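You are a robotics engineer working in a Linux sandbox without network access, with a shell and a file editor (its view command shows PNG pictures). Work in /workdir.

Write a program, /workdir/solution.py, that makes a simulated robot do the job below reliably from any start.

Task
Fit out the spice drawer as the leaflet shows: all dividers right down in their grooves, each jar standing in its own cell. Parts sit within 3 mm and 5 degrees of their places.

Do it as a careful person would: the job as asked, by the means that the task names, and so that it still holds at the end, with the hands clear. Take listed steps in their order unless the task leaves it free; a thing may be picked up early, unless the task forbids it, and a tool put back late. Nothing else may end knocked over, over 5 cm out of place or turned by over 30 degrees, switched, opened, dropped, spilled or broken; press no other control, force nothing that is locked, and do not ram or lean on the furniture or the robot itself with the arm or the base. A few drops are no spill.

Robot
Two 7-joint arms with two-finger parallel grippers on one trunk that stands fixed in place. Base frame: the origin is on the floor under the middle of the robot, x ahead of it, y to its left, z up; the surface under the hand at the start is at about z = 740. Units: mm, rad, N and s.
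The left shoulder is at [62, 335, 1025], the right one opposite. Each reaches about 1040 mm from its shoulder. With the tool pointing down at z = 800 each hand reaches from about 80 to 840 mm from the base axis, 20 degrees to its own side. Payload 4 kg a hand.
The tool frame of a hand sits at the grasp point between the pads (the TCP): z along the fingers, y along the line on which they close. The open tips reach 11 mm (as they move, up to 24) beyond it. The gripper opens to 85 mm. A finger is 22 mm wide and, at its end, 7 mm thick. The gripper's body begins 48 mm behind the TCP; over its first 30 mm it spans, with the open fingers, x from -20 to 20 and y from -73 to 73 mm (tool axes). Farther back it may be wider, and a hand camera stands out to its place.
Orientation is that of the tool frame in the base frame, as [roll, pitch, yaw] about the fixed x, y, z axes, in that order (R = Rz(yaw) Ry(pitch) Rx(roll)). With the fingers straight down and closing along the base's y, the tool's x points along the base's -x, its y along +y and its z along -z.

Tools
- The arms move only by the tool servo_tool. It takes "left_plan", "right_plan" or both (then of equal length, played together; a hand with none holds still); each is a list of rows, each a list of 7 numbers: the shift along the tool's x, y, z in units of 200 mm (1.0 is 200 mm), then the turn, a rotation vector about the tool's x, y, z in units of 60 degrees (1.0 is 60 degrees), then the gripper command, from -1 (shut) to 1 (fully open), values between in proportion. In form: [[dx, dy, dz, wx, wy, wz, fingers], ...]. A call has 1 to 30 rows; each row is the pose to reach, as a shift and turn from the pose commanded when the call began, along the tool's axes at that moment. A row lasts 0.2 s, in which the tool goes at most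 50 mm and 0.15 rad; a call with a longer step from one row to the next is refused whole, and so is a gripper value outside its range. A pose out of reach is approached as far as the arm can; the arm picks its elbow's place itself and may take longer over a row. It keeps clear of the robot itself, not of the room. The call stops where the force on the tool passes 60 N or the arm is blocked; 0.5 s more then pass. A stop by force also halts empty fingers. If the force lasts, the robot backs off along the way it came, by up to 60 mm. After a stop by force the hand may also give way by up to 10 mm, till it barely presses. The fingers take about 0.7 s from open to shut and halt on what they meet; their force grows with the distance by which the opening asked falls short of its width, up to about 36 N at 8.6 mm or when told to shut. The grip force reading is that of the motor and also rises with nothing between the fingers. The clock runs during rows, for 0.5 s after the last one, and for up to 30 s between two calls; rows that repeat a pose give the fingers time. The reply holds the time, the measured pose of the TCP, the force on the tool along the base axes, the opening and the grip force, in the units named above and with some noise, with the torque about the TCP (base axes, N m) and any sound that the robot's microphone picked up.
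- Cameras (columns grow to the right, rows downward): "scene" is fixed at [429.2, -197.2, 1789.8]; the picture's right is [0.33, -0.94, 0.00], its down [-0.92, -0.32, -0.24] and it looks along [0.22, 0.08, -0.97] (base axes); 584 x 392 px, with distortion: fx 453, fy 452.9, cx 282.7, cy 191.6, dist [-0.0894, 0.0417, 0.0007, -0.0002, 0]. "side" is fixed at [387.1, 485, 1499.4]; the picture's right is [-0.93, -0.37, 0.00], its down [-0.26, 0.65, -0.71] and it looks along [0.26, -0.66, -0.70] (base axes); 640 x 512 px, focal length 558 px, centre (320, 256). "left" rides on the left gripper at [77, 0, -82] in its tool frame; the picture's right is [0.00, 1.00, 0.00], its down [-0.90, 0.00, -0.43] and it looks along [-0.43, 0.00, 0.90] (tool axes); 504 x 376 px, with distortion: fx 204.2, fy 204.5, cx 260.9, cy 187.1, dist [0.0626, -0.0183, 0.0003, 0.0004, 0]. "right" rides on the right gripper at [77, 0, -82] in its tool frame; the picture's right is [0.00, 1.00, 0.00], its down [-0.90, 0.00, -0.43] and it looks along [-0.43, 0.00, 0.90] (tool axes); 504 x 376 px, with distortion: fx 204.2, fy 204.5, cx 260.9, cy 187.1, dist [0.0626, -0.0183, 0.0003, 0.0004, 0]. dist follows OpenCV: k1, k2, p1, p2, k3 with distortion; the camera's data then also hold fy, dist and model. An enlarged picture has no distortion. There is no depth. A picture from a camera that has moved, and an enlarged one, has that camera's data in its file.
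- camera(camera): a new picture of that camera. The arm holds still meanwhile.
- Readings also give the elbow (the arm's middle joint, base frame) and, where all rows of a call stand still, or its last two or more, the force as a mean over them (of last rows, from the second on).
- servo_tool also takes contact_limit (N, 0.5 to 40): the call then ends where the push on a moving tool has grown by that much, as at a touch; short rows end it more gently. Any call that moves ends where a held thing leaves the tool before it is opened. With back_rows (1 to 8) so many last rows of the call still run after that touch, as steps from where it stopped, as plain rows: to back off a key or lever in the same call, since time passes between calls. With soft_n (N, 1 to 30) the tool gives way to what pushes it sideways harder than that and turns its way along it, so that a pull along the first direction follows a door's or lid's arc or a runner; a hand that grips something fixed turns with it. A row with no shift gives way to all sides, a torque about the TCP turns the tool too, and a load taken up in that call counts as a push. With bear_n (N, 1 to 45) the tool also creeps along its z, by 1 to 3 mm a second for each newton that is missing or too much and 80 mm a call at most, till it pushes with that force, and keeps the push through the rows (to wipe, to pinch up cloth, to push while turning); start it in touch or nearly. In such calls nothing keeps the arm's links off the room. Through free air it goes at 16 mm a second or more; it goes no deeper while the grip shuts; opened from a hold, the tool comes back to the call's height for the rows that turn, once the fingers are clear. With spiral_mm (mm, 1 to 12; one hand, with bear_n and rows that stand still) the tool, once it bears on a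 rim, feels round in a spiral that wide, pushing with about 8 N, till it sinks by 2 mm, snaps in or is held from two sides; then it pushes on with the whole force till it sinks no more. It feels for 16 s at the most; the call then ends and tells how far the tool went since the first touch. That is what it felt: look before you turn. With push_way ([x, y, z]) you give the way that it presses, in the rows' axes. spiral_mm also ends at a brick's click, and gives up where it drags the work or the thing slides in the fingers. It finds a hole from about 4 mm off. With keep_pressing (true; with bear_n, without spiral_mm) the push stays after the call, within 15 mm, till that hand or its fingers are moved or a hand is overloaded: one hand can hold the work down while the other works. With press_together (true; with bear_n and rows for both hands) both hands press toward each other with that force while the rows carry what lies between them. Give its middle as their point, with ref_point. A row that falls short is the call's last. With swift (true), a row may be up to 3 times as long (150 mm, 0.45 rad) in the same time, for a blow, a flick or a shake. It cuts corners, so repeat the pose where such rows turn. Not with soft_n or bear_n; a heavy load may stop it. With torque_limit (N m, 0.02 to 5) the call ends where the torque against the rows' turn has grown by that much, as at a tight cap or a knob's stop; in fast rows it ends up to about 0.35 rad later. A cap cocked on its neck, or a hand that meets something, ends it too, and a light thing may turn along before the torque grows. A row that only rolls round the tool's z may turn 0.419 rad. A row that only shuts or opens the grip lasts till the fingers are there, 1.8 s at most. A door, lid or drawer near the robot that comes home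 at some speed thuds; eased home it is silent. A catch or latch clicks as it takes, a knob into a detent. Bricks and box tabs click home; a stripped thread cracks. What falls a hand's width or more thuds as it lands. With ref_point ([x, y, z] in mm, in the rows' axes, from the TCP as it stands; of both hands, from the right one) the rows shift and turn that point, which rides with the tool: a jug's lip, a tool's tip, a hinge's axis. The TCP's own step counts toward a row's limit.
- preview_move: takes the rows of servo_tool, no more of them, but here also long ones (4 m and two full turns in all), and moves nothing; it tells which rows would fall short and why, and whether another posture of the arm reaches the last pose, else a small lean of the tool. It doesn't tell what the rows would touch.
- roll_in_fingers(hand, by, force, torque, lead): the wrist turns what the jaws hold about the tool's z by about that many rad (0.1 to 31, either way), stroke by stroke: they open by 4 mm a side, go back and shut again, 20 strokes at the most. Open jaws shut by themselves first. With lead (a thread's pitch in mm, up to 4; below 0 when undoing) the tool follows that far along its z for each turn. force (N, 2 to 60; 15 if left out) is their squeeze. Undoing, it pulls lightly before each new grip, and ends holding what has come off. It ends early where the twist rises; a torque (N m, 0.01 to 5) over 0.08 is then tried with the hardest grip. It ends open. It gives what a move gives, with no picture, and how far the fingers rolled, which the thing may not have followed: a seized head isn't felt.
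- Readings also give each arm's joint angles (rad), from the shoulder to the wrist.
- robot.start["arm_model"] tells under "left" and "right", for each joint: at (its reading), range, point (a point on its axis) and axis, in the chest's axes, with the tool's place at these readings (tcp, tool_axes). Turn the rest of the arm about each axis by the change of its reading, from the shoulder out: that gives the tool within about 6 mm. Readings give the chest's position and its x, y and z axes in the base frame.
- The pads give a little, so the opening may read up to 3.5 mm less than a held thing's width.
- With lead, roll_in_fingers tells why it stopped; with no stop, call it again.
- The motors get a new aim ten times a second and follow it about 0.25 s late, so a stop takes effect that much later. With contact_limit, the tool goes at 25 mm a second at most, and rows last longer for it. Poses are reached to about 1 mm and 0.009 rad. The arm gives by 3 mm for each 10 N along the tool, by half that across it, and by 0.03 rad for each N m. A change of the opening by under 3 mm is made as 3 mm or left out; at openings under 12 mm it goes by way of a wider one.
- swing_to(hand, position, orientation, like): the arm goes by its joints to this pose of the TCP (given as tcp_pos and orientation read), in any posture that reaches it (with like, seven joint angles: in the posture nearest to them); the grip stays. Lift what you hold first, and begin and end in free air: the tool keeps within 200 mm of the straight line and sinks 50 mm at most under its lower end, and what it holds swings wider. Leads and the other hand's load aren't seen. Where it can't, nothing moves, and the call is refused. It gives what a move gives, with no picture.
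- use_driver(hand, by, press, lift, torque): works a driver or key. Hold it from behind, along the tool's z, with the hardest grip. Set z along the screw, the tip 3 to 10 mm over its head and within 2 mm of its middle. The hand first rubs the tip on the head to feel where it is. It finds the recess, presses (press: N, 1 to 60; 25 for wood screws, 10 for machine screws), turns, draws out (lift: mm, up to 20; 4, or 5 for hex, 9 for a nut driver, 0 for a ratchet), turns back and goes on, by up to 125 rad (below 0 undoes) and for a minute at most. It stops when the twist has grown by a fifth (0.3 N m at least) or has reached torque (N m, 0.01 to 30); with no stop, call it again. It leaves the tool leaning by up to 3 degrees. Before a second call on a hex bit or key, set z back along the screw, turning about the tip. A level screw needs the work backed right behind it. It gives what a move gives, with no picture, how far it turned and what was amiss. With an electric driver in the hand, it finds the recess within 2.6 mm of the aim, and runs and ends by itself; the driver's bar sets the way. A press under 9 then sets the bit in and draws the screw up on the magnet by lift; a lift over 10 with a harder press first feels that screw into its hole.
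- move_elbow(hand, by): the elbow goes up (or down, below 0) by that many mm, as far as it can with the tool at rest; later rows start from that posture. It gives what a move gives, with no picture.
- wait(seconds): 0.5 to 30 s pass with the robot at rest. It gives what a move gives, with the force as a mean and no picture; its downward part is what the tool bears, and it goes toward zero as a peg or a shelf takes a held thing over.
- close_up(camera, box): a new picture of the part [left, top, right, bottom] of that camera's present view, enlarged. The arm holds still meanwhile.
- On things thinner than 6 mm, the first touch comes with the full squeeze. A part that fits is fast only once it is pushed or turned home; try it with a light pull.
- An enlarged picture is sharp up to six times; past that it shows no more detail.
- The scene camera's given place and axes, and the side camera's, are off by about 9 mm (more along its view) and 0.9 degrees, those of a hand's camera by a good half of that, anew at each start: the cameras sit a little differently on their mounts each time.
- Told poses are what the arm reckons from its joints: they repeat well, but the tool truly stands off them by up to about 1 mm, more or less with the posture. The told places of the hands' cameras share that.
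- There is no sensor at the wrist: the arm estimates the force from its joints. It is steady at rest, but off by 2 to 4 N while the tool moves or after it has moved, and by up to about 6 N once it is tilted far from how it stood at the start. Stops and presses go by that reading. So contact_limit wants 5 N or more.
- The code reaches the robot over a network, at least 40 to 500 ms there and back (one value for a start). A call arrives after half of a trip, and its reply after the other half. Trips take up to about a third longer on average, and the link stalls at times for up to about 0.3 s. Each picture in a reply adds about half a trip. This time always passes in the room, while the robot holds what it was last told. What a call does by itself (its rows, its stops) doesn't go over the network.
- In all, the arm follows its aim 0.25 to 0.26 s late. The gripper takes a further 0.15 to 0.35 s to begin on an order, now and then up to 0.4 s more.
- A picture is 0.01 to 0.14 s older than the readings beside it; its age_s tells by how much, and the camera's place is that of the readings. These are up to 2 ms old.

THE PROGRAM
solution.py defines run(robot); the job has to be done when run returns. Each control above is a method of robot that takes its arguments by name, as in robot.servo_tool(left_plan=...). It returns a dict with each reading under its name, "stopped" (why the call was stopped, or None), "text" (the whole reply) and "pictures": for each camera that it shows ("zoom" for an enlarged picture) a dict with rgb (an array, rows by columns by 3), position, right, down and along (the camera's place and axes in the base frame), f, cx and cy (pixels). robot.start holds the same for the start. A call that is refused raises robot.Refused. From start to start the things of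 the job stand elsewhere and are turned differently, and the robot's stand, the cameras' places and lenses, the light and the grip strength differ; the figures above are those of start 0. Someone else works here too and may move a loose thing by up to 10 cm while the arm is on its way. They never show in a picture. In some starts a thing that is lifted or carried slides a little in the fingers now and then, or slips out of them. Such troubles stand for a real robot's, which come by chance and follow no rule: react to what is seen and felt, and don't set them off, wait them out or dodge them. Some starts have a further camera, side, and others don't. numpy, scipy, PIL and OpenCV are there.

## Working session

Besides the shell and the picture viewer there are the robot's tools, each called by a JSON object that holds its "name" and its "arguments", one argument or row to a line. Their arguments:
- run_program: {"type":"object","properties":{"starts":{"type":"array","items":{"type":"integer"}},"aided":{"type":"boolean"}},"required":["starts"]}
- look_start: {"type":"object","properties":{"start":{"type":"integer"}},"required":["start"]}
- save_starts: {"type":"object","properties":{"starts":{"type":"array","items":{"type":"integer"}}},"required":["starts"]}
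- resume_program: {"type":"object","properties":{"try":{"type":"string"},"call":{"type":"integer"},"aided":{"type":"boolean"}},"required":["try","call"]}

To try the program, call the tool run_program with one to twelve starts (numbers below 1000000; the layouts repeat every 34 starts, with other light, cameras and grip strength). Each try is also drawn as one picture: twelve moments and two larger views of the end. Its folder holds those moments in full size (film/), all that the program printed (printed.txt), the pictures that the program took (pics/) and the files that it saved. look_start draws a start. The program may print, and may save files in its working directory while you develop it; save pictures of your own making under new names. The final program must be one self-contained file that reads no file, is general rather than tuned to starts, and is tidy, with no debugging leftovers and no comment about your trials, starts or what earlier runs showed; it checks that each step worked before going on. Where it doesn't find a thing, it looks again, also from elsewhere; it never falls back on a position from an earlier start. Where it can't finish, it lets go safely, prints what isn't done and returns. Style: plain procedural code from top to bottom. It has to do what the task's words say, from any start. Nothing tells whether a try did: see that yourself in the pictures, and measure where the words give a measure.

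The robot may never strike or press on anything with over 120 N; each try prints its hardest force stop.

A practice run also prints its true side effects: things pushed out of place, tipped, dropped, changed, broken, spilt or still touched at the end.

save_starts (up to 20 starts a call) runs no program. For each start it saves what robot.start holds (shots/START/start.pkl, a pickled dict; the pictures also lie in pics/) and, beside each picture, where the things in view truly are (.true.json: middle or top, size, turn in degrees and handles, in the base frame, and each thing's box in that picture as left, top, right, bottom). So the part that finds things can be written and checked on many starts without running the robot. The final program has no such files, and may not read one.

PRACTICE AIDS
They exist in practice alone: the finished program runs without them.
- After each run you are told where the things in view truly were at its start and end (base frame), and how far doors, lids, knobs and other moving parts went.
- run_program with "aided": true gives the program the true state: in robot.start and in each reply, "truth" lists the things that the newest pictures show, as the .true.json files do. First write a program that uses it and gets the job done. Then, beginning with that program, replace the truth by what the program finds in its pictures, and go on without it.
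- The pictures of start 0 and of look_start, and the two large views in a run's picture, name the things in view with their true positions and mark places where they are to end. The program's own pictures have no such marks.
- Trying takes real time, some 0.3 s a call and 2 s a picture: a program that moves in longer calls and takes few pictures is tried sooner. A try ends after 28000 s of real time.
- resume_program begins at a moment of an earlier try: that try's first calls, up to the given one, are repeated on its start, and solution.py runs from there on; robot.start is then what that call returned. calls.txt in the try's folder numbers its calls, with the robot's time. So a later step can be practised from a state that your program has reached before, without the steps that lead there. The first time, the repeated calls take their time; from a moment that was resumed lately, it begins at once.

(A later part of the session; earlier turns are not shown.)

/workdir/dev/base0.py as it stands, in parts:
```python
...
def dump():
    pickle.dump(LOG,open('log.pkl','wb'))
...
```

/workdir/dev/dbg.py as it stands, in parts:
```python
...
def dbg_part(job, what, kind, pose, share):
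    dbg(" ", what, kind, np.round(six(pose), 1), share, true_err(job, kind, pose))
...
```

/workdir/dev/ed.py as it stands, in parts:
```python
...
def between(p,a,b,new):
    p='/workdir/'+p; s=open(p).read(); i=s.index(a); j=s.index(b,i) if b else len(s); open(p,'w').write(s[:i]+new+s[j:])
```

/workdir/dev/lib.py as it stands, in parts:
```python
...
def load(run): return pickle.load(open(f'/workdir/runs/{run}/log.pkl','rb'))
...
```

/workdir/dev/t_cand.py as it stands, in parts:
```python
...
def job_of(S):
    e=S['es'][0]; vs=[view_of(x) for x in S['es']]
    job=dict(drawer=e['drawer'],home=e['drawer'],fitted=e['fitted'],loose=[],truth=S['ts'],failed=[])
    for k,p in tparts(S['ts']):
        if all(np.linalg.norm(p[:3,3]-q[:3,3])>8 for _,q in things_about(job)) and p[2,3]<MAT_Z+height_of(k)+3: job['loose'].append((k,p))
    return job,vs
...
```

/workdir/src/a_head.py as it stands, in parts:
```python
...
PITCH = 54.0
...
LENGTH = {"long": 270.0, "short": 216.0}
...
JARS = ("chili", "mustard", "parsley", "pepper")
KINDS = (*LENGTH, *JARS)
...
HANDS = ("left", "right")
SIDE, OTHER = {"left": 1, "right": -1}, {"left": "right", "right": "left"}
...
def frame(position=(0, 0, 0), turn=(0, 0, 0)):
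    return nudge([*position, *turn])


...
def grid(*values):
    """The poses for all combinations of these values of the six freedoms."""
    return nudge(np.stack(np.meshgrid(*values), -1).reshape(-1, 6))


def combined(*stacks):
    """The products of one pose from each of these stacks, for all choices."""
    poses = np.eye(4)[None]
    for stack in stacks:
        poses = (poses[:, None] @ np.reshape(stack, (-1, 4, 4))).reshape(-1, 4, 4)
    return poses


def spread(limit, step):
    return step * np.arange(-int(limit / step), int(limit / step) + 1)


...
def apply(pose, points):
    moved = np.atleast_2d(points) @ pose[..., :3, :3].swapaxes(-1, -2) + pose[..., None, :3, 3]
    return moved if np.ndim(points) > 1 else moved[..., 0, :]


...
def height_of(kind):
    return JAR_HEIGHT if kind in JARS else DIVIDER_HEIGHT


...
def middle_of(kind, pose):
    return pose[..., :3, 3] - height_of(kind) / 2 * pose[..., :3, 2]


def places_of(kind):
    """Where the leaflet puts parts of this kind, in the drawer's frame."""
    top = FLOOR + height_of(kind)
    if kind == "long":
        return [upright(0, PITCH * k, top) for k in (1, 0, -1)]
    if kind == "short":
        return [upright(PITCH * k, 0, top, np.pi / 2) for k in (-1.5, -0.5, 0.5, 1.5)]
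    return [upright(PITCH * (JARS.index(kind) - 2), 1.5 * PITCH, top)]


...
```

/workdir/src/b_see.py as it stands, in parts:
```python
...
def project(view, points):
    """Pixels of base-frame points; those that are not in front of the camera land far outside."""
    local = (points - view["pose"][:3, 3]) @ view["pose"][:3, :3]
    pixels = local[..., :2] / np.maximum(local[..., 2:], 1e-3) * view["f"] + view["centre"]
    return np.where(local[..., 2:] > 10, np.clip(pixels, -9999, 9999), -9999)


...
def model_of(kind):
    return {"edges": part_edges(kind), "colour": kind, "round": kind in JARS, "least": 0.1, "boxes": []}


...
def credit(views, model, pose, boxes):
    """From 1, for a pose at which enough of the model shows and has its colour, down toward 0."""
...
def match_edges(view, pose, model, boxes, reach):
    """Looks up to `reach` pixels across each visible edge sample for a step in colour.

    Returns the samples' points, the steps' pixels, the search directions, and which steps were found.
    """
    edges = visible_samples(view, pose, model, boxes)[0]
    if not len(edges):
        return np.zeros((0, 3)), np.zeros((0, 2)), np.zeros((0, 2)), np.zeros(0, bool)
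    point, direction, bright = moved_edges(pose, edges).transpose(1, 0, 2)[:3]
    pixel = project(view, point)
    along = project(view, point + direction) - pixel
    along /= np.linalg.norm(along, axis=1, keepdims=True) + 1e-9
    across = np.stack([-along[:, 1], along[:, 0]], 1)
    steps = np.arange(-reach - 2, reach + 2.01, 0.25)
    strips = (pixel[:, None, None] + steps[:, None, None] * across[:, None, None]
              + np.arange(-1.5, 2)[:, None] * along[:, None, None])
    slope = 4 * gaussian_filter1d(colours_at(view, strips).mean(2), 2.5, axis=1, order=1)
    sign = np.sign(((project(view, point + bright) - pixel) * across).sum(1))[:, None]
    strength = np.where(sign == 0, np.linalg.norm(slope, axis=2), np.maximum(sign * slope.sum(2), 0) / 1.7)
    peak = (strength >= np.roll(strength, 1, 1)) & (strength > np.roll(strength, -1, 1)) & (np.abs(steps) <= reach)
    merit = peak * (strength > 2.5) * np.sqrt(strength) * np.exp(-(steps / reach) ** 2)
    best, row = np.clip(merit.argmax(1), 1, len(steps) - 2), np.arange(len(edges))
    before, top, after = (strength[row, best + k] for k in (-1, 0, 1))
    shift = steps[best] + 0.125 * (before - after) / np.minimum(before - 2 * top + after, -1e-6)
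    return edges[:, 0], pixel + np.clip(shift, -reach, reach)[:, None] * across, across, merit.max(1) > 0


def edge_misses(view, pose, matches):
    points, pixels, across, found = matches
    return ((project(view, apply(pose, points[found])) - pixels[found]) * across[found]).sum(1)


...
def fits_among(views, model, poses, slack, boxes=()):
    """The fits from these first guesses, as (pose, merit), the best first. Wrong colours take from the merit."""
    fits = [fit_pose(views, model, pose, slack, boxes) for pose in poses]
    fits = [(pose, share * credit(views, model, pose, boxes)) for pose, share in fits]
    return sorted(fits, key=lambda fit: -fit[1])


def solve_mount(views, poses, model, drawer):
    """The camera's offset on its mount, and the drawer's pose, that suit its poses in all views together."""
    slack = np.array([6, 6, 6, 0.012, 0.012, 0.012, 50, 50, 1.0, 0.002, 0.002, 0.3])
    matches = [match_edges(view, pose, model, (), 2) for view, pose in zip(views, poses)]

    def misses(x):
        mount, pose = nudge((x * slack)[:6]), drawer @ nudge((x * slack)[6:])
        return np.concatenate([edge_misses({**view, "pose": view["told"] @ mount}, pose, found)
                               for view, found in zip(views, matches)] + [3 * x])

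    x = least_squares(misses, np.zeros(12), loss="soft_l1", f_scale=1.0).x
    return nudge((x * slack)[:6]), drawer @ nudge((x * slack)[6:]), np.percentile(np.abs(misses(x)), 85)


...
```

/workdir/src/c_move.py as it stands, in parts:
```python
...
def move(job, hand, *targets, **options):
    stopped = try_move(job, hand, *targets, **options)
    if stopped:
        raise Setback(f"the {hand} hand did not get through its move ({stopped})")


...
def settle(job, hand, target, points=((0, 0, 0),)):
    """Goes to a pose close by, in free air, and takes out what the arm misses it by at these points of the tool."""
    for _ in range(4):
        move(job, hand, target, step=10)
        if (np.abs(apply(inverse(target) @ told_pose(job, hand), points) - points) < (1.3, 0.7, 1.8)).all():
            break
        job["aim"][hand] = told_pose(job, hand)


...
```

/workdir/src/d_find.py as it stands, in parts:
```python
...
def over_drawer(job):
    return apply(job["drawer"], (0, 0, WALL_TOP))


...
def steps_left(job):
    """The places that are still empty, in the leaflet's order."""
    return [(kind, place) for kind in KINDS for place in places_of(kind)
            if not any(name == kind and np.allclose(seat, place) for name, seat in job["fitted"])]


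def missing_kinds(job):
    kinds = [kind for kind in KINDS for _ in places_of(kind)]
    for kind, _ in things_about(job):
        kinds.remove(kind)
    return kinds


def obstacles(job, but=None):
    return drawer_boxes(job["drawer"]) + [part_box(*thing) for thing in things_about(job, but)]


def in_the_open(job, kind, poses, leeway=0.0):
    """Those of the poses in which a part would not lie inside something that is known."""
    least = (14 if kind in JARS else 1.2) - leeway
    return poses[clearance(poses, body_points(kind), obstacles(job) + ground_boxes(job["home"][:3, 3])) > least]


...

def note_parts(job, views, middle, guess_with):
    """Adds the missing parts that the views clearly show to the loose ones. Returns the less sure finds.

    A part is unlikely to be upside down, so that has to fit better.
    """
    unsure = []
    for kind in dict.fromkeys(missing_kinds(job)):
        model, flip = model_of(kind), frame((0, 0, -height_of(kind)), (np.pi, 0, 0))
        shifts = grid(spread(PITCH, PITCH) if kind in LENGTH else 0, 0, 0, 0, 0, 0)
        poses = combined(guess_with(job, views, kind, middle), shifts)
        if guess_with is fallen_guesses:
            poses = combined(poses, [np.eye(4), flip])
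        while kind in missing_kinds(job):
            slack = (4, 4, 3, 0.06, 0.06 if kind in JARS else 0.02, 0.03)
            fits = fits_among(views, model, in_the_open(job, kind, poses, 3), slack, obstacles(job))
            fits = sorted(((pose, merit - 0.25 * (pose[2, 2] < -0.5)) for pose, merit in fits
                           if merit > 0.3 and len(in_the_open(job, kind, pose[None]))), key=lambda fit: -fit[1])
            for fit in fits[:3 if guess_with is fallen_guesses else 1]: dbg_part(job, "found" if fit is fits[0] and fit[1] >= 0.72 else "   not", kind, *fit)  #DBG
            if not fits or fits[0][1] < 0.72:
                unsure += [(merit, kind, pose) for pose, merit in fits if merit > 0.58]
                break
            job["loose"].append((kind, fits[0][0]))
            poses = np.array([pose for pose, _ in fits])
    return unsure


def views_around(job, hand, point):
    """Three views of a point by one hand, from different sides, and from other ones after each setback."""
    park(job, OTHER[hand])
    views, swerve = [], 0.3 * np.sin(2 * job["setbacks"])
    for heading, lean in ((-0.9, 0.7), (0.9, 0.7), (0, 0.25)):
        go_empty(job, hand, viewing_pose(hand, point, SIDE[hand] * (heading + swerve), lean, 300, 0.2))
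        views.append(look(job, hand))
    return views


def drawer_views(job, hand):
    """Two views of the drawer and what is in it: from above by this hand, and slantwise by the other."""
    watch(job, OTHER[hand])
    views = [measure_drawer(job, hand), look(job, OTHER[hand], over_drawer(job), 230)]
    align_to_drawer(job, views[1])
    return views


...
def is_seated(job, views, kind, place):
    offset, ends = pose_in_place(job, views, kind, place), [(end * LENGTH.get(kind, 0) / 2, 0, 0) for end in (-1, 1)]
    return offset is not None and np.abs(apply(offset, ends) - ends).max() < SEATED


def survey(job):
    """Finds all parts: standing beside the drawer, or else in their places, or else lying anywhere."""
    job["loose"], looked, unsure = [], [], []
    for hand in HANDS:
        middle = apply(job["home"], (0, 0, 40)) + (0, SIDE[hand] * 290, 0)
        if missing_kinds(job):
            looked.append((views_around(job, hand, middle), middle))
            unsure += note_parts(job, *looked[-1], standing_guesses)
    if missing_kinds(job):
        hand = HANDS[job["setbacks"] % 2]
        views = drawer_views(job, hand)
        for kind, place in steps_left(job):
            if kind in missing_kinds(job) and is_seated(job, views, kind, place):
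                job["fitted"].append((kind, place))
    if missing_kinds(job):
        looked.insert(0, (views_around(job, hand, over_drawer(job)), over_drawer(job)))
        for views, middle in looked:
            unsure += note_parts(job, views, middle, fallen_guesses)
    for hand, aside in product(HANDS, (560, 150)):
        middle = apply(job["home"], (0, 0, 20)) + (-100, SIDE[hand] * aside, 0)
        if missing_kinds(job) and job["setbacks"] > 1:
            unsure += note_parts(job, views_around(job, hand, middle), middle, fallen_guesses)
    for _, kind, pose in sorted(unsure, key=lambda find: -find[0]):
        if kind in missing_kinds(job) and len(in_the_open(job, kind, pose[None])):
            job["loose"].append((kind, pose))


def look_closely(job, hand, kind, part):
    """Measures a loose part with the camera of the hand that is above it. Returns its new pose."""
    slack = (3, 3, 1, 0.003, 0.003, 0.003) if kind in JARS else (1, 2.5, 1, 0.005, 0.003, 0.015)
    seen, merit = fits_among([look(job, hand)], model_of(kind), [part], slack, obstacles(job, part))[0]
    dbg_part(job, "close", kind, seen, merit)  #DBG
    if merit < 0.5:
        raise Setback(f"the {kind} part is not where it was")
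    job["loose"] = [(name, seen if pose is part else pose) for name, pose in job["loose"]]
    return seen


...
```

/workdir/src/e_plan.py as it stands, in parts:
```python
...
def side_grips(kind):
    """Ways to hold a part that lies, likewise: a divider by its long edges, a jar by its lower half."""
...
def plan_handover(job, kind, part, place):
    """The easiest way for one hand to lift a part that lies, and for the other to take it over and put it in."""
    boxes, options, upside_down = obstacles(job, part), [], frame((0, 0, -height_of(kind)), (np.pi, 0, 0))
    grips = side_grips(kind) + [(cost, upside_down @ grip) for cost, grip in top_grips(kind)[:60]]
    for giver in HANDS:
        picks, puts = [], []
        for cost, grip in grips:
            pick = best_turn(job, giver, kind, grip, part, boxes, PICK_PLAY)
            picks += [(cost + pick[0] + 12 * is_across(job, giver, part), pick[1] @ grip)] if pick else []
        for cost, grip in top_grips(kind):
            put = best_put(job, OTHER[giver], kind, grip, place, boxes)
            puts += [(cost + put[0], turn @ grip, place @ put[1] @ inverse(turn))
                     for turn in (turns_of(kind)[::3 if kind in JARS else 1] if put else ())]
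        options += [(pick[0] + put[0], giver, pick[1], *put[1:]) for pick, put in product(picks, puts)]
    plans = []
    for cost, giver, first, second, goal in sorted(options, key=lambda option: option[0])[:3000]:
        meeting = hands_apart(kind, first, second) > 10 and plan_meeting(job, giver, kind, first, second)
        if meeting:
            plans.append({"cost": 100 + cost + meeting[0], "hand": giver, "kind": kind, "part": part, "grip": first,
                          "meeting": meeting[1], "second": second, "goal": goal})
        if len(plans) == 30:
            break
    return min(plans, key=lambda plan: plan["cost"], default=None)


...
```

```bash
cd /workdir; python3 - <<'E'
import sys; sys.path.insert(0,'dev'); from ed import *
# match_edges hands back whole samples
sub('src/b_see.py','''    Returns the samples' points, the steps' pixels,''','''    Returns the samples, the steps' pixels,''')
sub('src/b_see.py','''return np.zeros((0, 3)), np.zeros((0, 2))''','''return edges, np.zeros((0, 2))''')
sub('src/b_see.py','''    return edges[:, 0], pixel + np.clip''','''    return edges, pixel + np.clip''')
sub('src/b_see.py','''    points, pixels, across, found = matches
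    return ((project(view, apply(pose, points[found]))''','''    edges, pixels, across, found = matches
    return ((project(view, apply(pose, edges[found, 0]))''')
sub('src/b_see.py','''def solve_mount(''','''def certainty(views, model, pose, boxes):
    """How sure it is that a divider is at a pose: its ends and slots have to show there as well as its long edges."""
    shown, agreeing = np.zeros(3), np.zeros(3)
    for view in views:
        edges, _, _, found = matches = match_edges(view, pose, model, boxes, 2)
        shown += np.abs(edges[:, 1]).sum(0)
        agreeing += np.abs(edges[found, 1][np.abs(edge_misses(view, pose, matches)) < 0.9]).sum(0)
    in_view = min(1, shown.sum() / (0.3 * len(views) * len(model["edges"])))
    return (agreeing / (shown + 1)) @ (0.5, 0, 0.5) * in_view * credit(views, model, pose, boxes)


def solve_mount(''')
between('src/d_find.py','def note_parts','def views_around','''def guesses_in(job, views, middle, guess_with):
    """First guesses at the missing parts, each as its kind, its pose and the views."""
    guesses = []
    for kind in dict.fromkeys(missing_kinds(job)):
        shifts = grid(spread(PITCH, PITCH) if kind in LENGTH else 0, 0, 0, 0, 0, 0)
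        flips = [np.eye(4), upside_down(kind)] if guess_with is fallen_guesses else np.eye(4)
        guesses += [(kind, pose, views) for pose in combined(guess_with(job, views, kind, middle), shifts, flips)]
    return guesses


def rate_guess(job, kind, pose, views):
    """Fits a guess to its views. Returns how sure it then is, and the guess. A part is seldom upside down."""
    model, boxes = model_of(kind), obstacles(job)
    if not len(in_the_open(job, kind, pose[None], 3)):
        return 0, (kind, pose, views)
    pose, merit = fits_among(views, model, [pose], (4, 4, 3, 0.06, 0.06 if kind in JARS else 0.02, 0.03), boxes)[0]
    merit = merit + 0.1 if kind in JARS else certainty(views, model, pose, boxes)
    return (merit - 0.25 * (pose[2, 2] < -0.5)) * len(in_the_open(job, kind, pose[None])), (kind, pose, views)


def note_parts(job, guesses, least):
    """Adds the surest guesses to the loose parts, while they are at least so sure. Returns the rest, the best first.

    Each part that is found may hide others of its kind, which are therefore rated anew.
    """
    rated, stale = [(1, guess) for guess in guesses], KINDS
    while True:
        rated = [rate_guess(job, *guess) if guess[0] in stale else (merit, guess)
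                 for merit, guess in rated if guess[0] in missing_kinds(job)]
        rated = sorted((rating for rating in rated if rating[0] > 0.4), key=lambda rating: -rating[0])
        if rated: dbg_part(job, "found" if rated[0][0] >= least else "   not", *rated[0][1][:2], rated[0][0])  #DBG
        if not rated or rated[0][0] < least:
            return [guess for _, guess in rated]
        kind, pose, _ = rated.pop(0)[1]
        job["loose"].append((kind, pose))
        stale = [kind]


''')
between('src/d_find.py','def survey(job)','def look_closely','''def look_for_strays(job, looks, doubtful):
    """Searches the views for parts that lie in any way, and then looks again wherever one may be."""
    for views, middle in looks:
        doubtful += note_parts(job, guesses_in(job, views, middle, fallen_guesses), SURE + 0.1)[:20]
    doubtful = note_parts(job, doubtful, SURE + 0.1)
    for _ in range(3):
        if missing_kinds(job) and doubtful:
            middle = middle_of(*doubtful[0][:2])
            near = [np.linalg.norm(middle_of(*guess[:2]) - middle) < 100 for guess in doubtful]
            views = views_around(job, HANDS[int(middle[1] < job["home"][1, 3])], middle)
            guesses = [(kind, pose, views) for (kind, pose, _), is_near in zip(doubtful, near) if is_near]
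            note_parts(job, guesses + guesses_in(job, views, middle, fallen_guesses), SURE - 0.01 * job["setbacks"])
            doubtful = [guess for guess, is_near in zip(doubtful, near) if not is_near]


def survey(job):
    """Finds all parts: standing beside the drawer, or else in their places, or else lying near or far."""
    job["loose"], looks, doubtful = [], [], []
    for hand in HANDS:
        middle = apply(job["home"], (0, 0, 40)) + (0, SIDE[hand] * 290, 0)
        if missing_kinds(job):
            looks.append((views_around(job, hand, middle), middle))
            doubtful += note_parts(job, guesses_in(job, *looks[-1], standing_guesses), SURE)[:20]
    if missing_kinds(job):
        hand = HANDS[job["setbacks"] % 2]
        views = drawer_views(job, hand)
        for kind, place in steps_left(job):
            if kind in missing_kinds(job) and is_seated(job, views, kind, place):
                job["fitted"].append((kind, place))
    if missing_kinds(job):
        look_for_strays(job, [(views_around(job, hand, over_drawer(job)), over_drawer(job)), *looks], doubtful)
    for hand, aside in product(HANDS, (560, 150)):
        middle = apply(job["home"], (0, 0, 20)) + (-100, SIDE[hand] * aside, 0)
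        if missing_kinds(job) and job["setbacks"] > 1:
            look_for_strays(job, [(views_around(job, hand, middle), middle)], [])


''')
sub('src/a_head.py','''def places_of(kind):''','''def upside_down(kind):
    return frame((0, 0, -height_of(kind)), (np.pi, 0, 0))


def places_of(kind):''')
sub('src/a_head.py','''LABEL = ''','''SURE = 0.75  # a part is found when this much of its outline shows
LABEL = ''')
sub('src/e_plan.py','''    boxes, options, upside_down = obstacles(job, part), [], frame((0, 0, -height_of(kind)), (np.pi, 0, 0))
    grips = side_grips(kind) + [(cost, upside_down @ grip)''','''    boxes, options = obstacles(job, part), []
    grips = side_grips(kind) + [(cost, upside_down(kind) @ grip)''')
sub('src/c_move.py','''        move(job, hand, target, step=10)
        if (np.abs''','''        move(job, hand, target, step=10, contact_limit=15)
        if (np.abs''')
E
cat > dev/t_states.py <<'E'
# collects true states (fitted poses) from the sets -> tmp/states.pkl
__name__='x'
exec(open('/workdir/dev/t_cand.py').read())
states={}
for f in sorted(os.listdir('/workdir/tmp/cands')):
    S=pickle.load(open('/workdir/tmp/sets/'+f,'rb')); job,vs=job_of(S); C=pickle.load(open('/workdir/tmp/cands/'+f,'rb'))
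    n=len(job['loose'])
    for kind,fits in C.items():
        note_parts(job,[(kind,p,vs) for p,m in fits[:40] if m>0.5],0.78)
    new=job['loose'][n:]
    if new:
        key=(f[:11],tuple(np.round(middle_of(*new[0])/20)))
        if key not in states or len(new)>states[key][2]: states[key]=(f[:-4],{k:v for k,v in job.items()},len(new))
pickle.dump(list(states.values()),open('/workdir/tmp/states.pkl','wb'))
E
OMP_NUM_THREADS=1 python3 dev/t_states.py | grep found | sed 's/, /,/g' | cut -c1-110
```

```text
  found long [692.5,7.2,800.8,89.3,-16.6,5.8] 0.97 true [0.4,0.7,-0.1] tilt 90
  found short [608.2,-90.4,827.8,-89.9,-0.9,-2.7] 0.85 true [0.4,-0.2,0.4] tilt 90
  found mustard [604.4,184.9,775.6,-118.0,19.4,117.0] 1.02 true [0.0,0.1,1.2] tilt 90
  found mustard [604.3,184.1,776.8,-118.2,24.2,121.5] 1.0 true [0.2,-0.2,1.2] tilt 90
  found long [502.1,-16.2,799.5,89.5,-51.7,-65.1] 0.99 true [-0.3,0.6,-1.3] tilt 95
  found long [744.1,-75.8,802.1,85.0,55.1,71.4] 0.91 true [0.8,-0.5,-0.7] tilt 93
  found parsley [684.7,412.9,775.5,-73.0,65.0,76.1] 0.97 true [-1.9,-0.6,0.6] tilt 90
  found long [738.4,-101.8,853.4,11.4,-11.4,88.6] 0.91 true [-1.1,1.4,1.0] tilt 15
  found chili [918.0,206.9,760.7,-56.5,75.1,55.8] 0.94 true [-2.0,0.2,2.2] tilt 90
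  found pepper [651.8,-172.7,846.5,-123.1,-8.1,124.8] 1.0 true [3.1,-0.9,-0.3] tilt 90
  found pepper [652.1,-170.7,845.5,-126.4,1.0,127.5] 0.99 true [2.1,-0.4,0.1] tilt 90
  found long [694.2,185.9,795.6,-57.6,-0.5,1.0] 0.88 true [-0.6,0.0,0.9] tilt 58
  found long [694.0,193.8,808.4,-9.5,0.0,1.1] 0.82 true [-1.1,-0.4,1.2] tilt 9
  found short [653.7,-265.3,771.6,-89.9,-0.2,-0.0] 0.91 true [-2.7,0.6,0.3] tilt 90
  found long [715.1,55.3,833.1,-82.9,39.0,-39.5] 0.93 true [-1.9,0.6,-3.1] tilt 90
  found long [617.3,-86.1,855.0,12.3,10.8,-82.1] 0.92 true [1.3,-2.4,-1.6] tilt 14
  found short [537.9,-317.2,795.6,-46.3,-4.7,11.3] 0.89 true [1.5,-1.4,-1.9] tilt 46
  found short [538.8,-318.4,795.2,-46.5,-4.2,9.8] 0.89 true [1.3,-0.6,-2.0] tilt 46
  found short [539.4,-319.0,795.8,-46.3,-3.6,9.9] 0.95 true [1.0,0.2,-1.9] tilt 46
  found long [509.7,-159.4,804.2,88.6,-15.5,7.4] 0.97 true [2.4,-1.9,0.2] tilt 89
  found long [778.0,91.6,832.0,-86.2,32.4,-31.5] 0.83 true [-0.1,0.2,0.7] tilt 90
  found long [718.8,-53.0,852.1,-10.8,11.1,88.1] 0.98 true [1.7,-0.3,0.5] tilt 14
  found long [659.3,196.9,759.7,109.9,-3.4,-3.5] 0.9 true [-0.3,-0.1,0.2] tilt 111
  found long [731.1,239.7,821.5,-97.3,25.8,-30.2] 0.87 true [-0.6,-0.3,0.6] tilt 99
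  found long [716.3,236.1,815.5,-106.8,9.8,-12.2] 0.9 true [0.1,-0.6,0.8] tilt 107
  found long [732.5,47.7,801.4,-57.4,76.9,-60.7] 0.91 true [-0.3,-0.6,0.5] tilt 90
  found long [694.9,93.6,807.2,19.9,-0.2,-1.1] 0.96 true [-0.1,0.9,-0.2] tilt 20
  found long [695.0,93.6,806.9,20.1,-0.3,-1.1] 0.98 true [-0.2,0.9,0.1] tilt 20
  found long [696.7,217.0,799.8,-40.1,4.3,-11.7] 0.95 true [-1.0,-0.0,0.7] tilt 40
  found short [595.2,-355.3,780.6,65.9,1.2,1.5] 0.91 true [0.7,0.2,-0.8] tilt 66
  found short [595.2,-355.0,780.2,65.6,1.1,1.5] 0.87 true [0.6,0.6,-0.3] tilt 66
  found short [595.5,-355.4,779.6,65.9,1.0,1.6] 0.89 true [0.3,1.1,-0.4] tilt 66
  found short [594.3,-347.5,800.1,37.5,0.2,1.5] 0.86 true [1.0,0.4,-0.2] tilt 37
  found short [583.7,-354.8,810.1,9.5,0.1,1.4] 0.84 true [0.5,0.1,-0.5] tilt 9
  found long [633.6,150.5,794.3,-58.5,-0.6,1.1] 0.98 true [0.9,-0.9,0.9] tilt 57
  found long [632.9,160.0,770.4,-89.2,-1.3,1.3] 0.8 true [0.2,-1.0,-0.0] tilt 90
```

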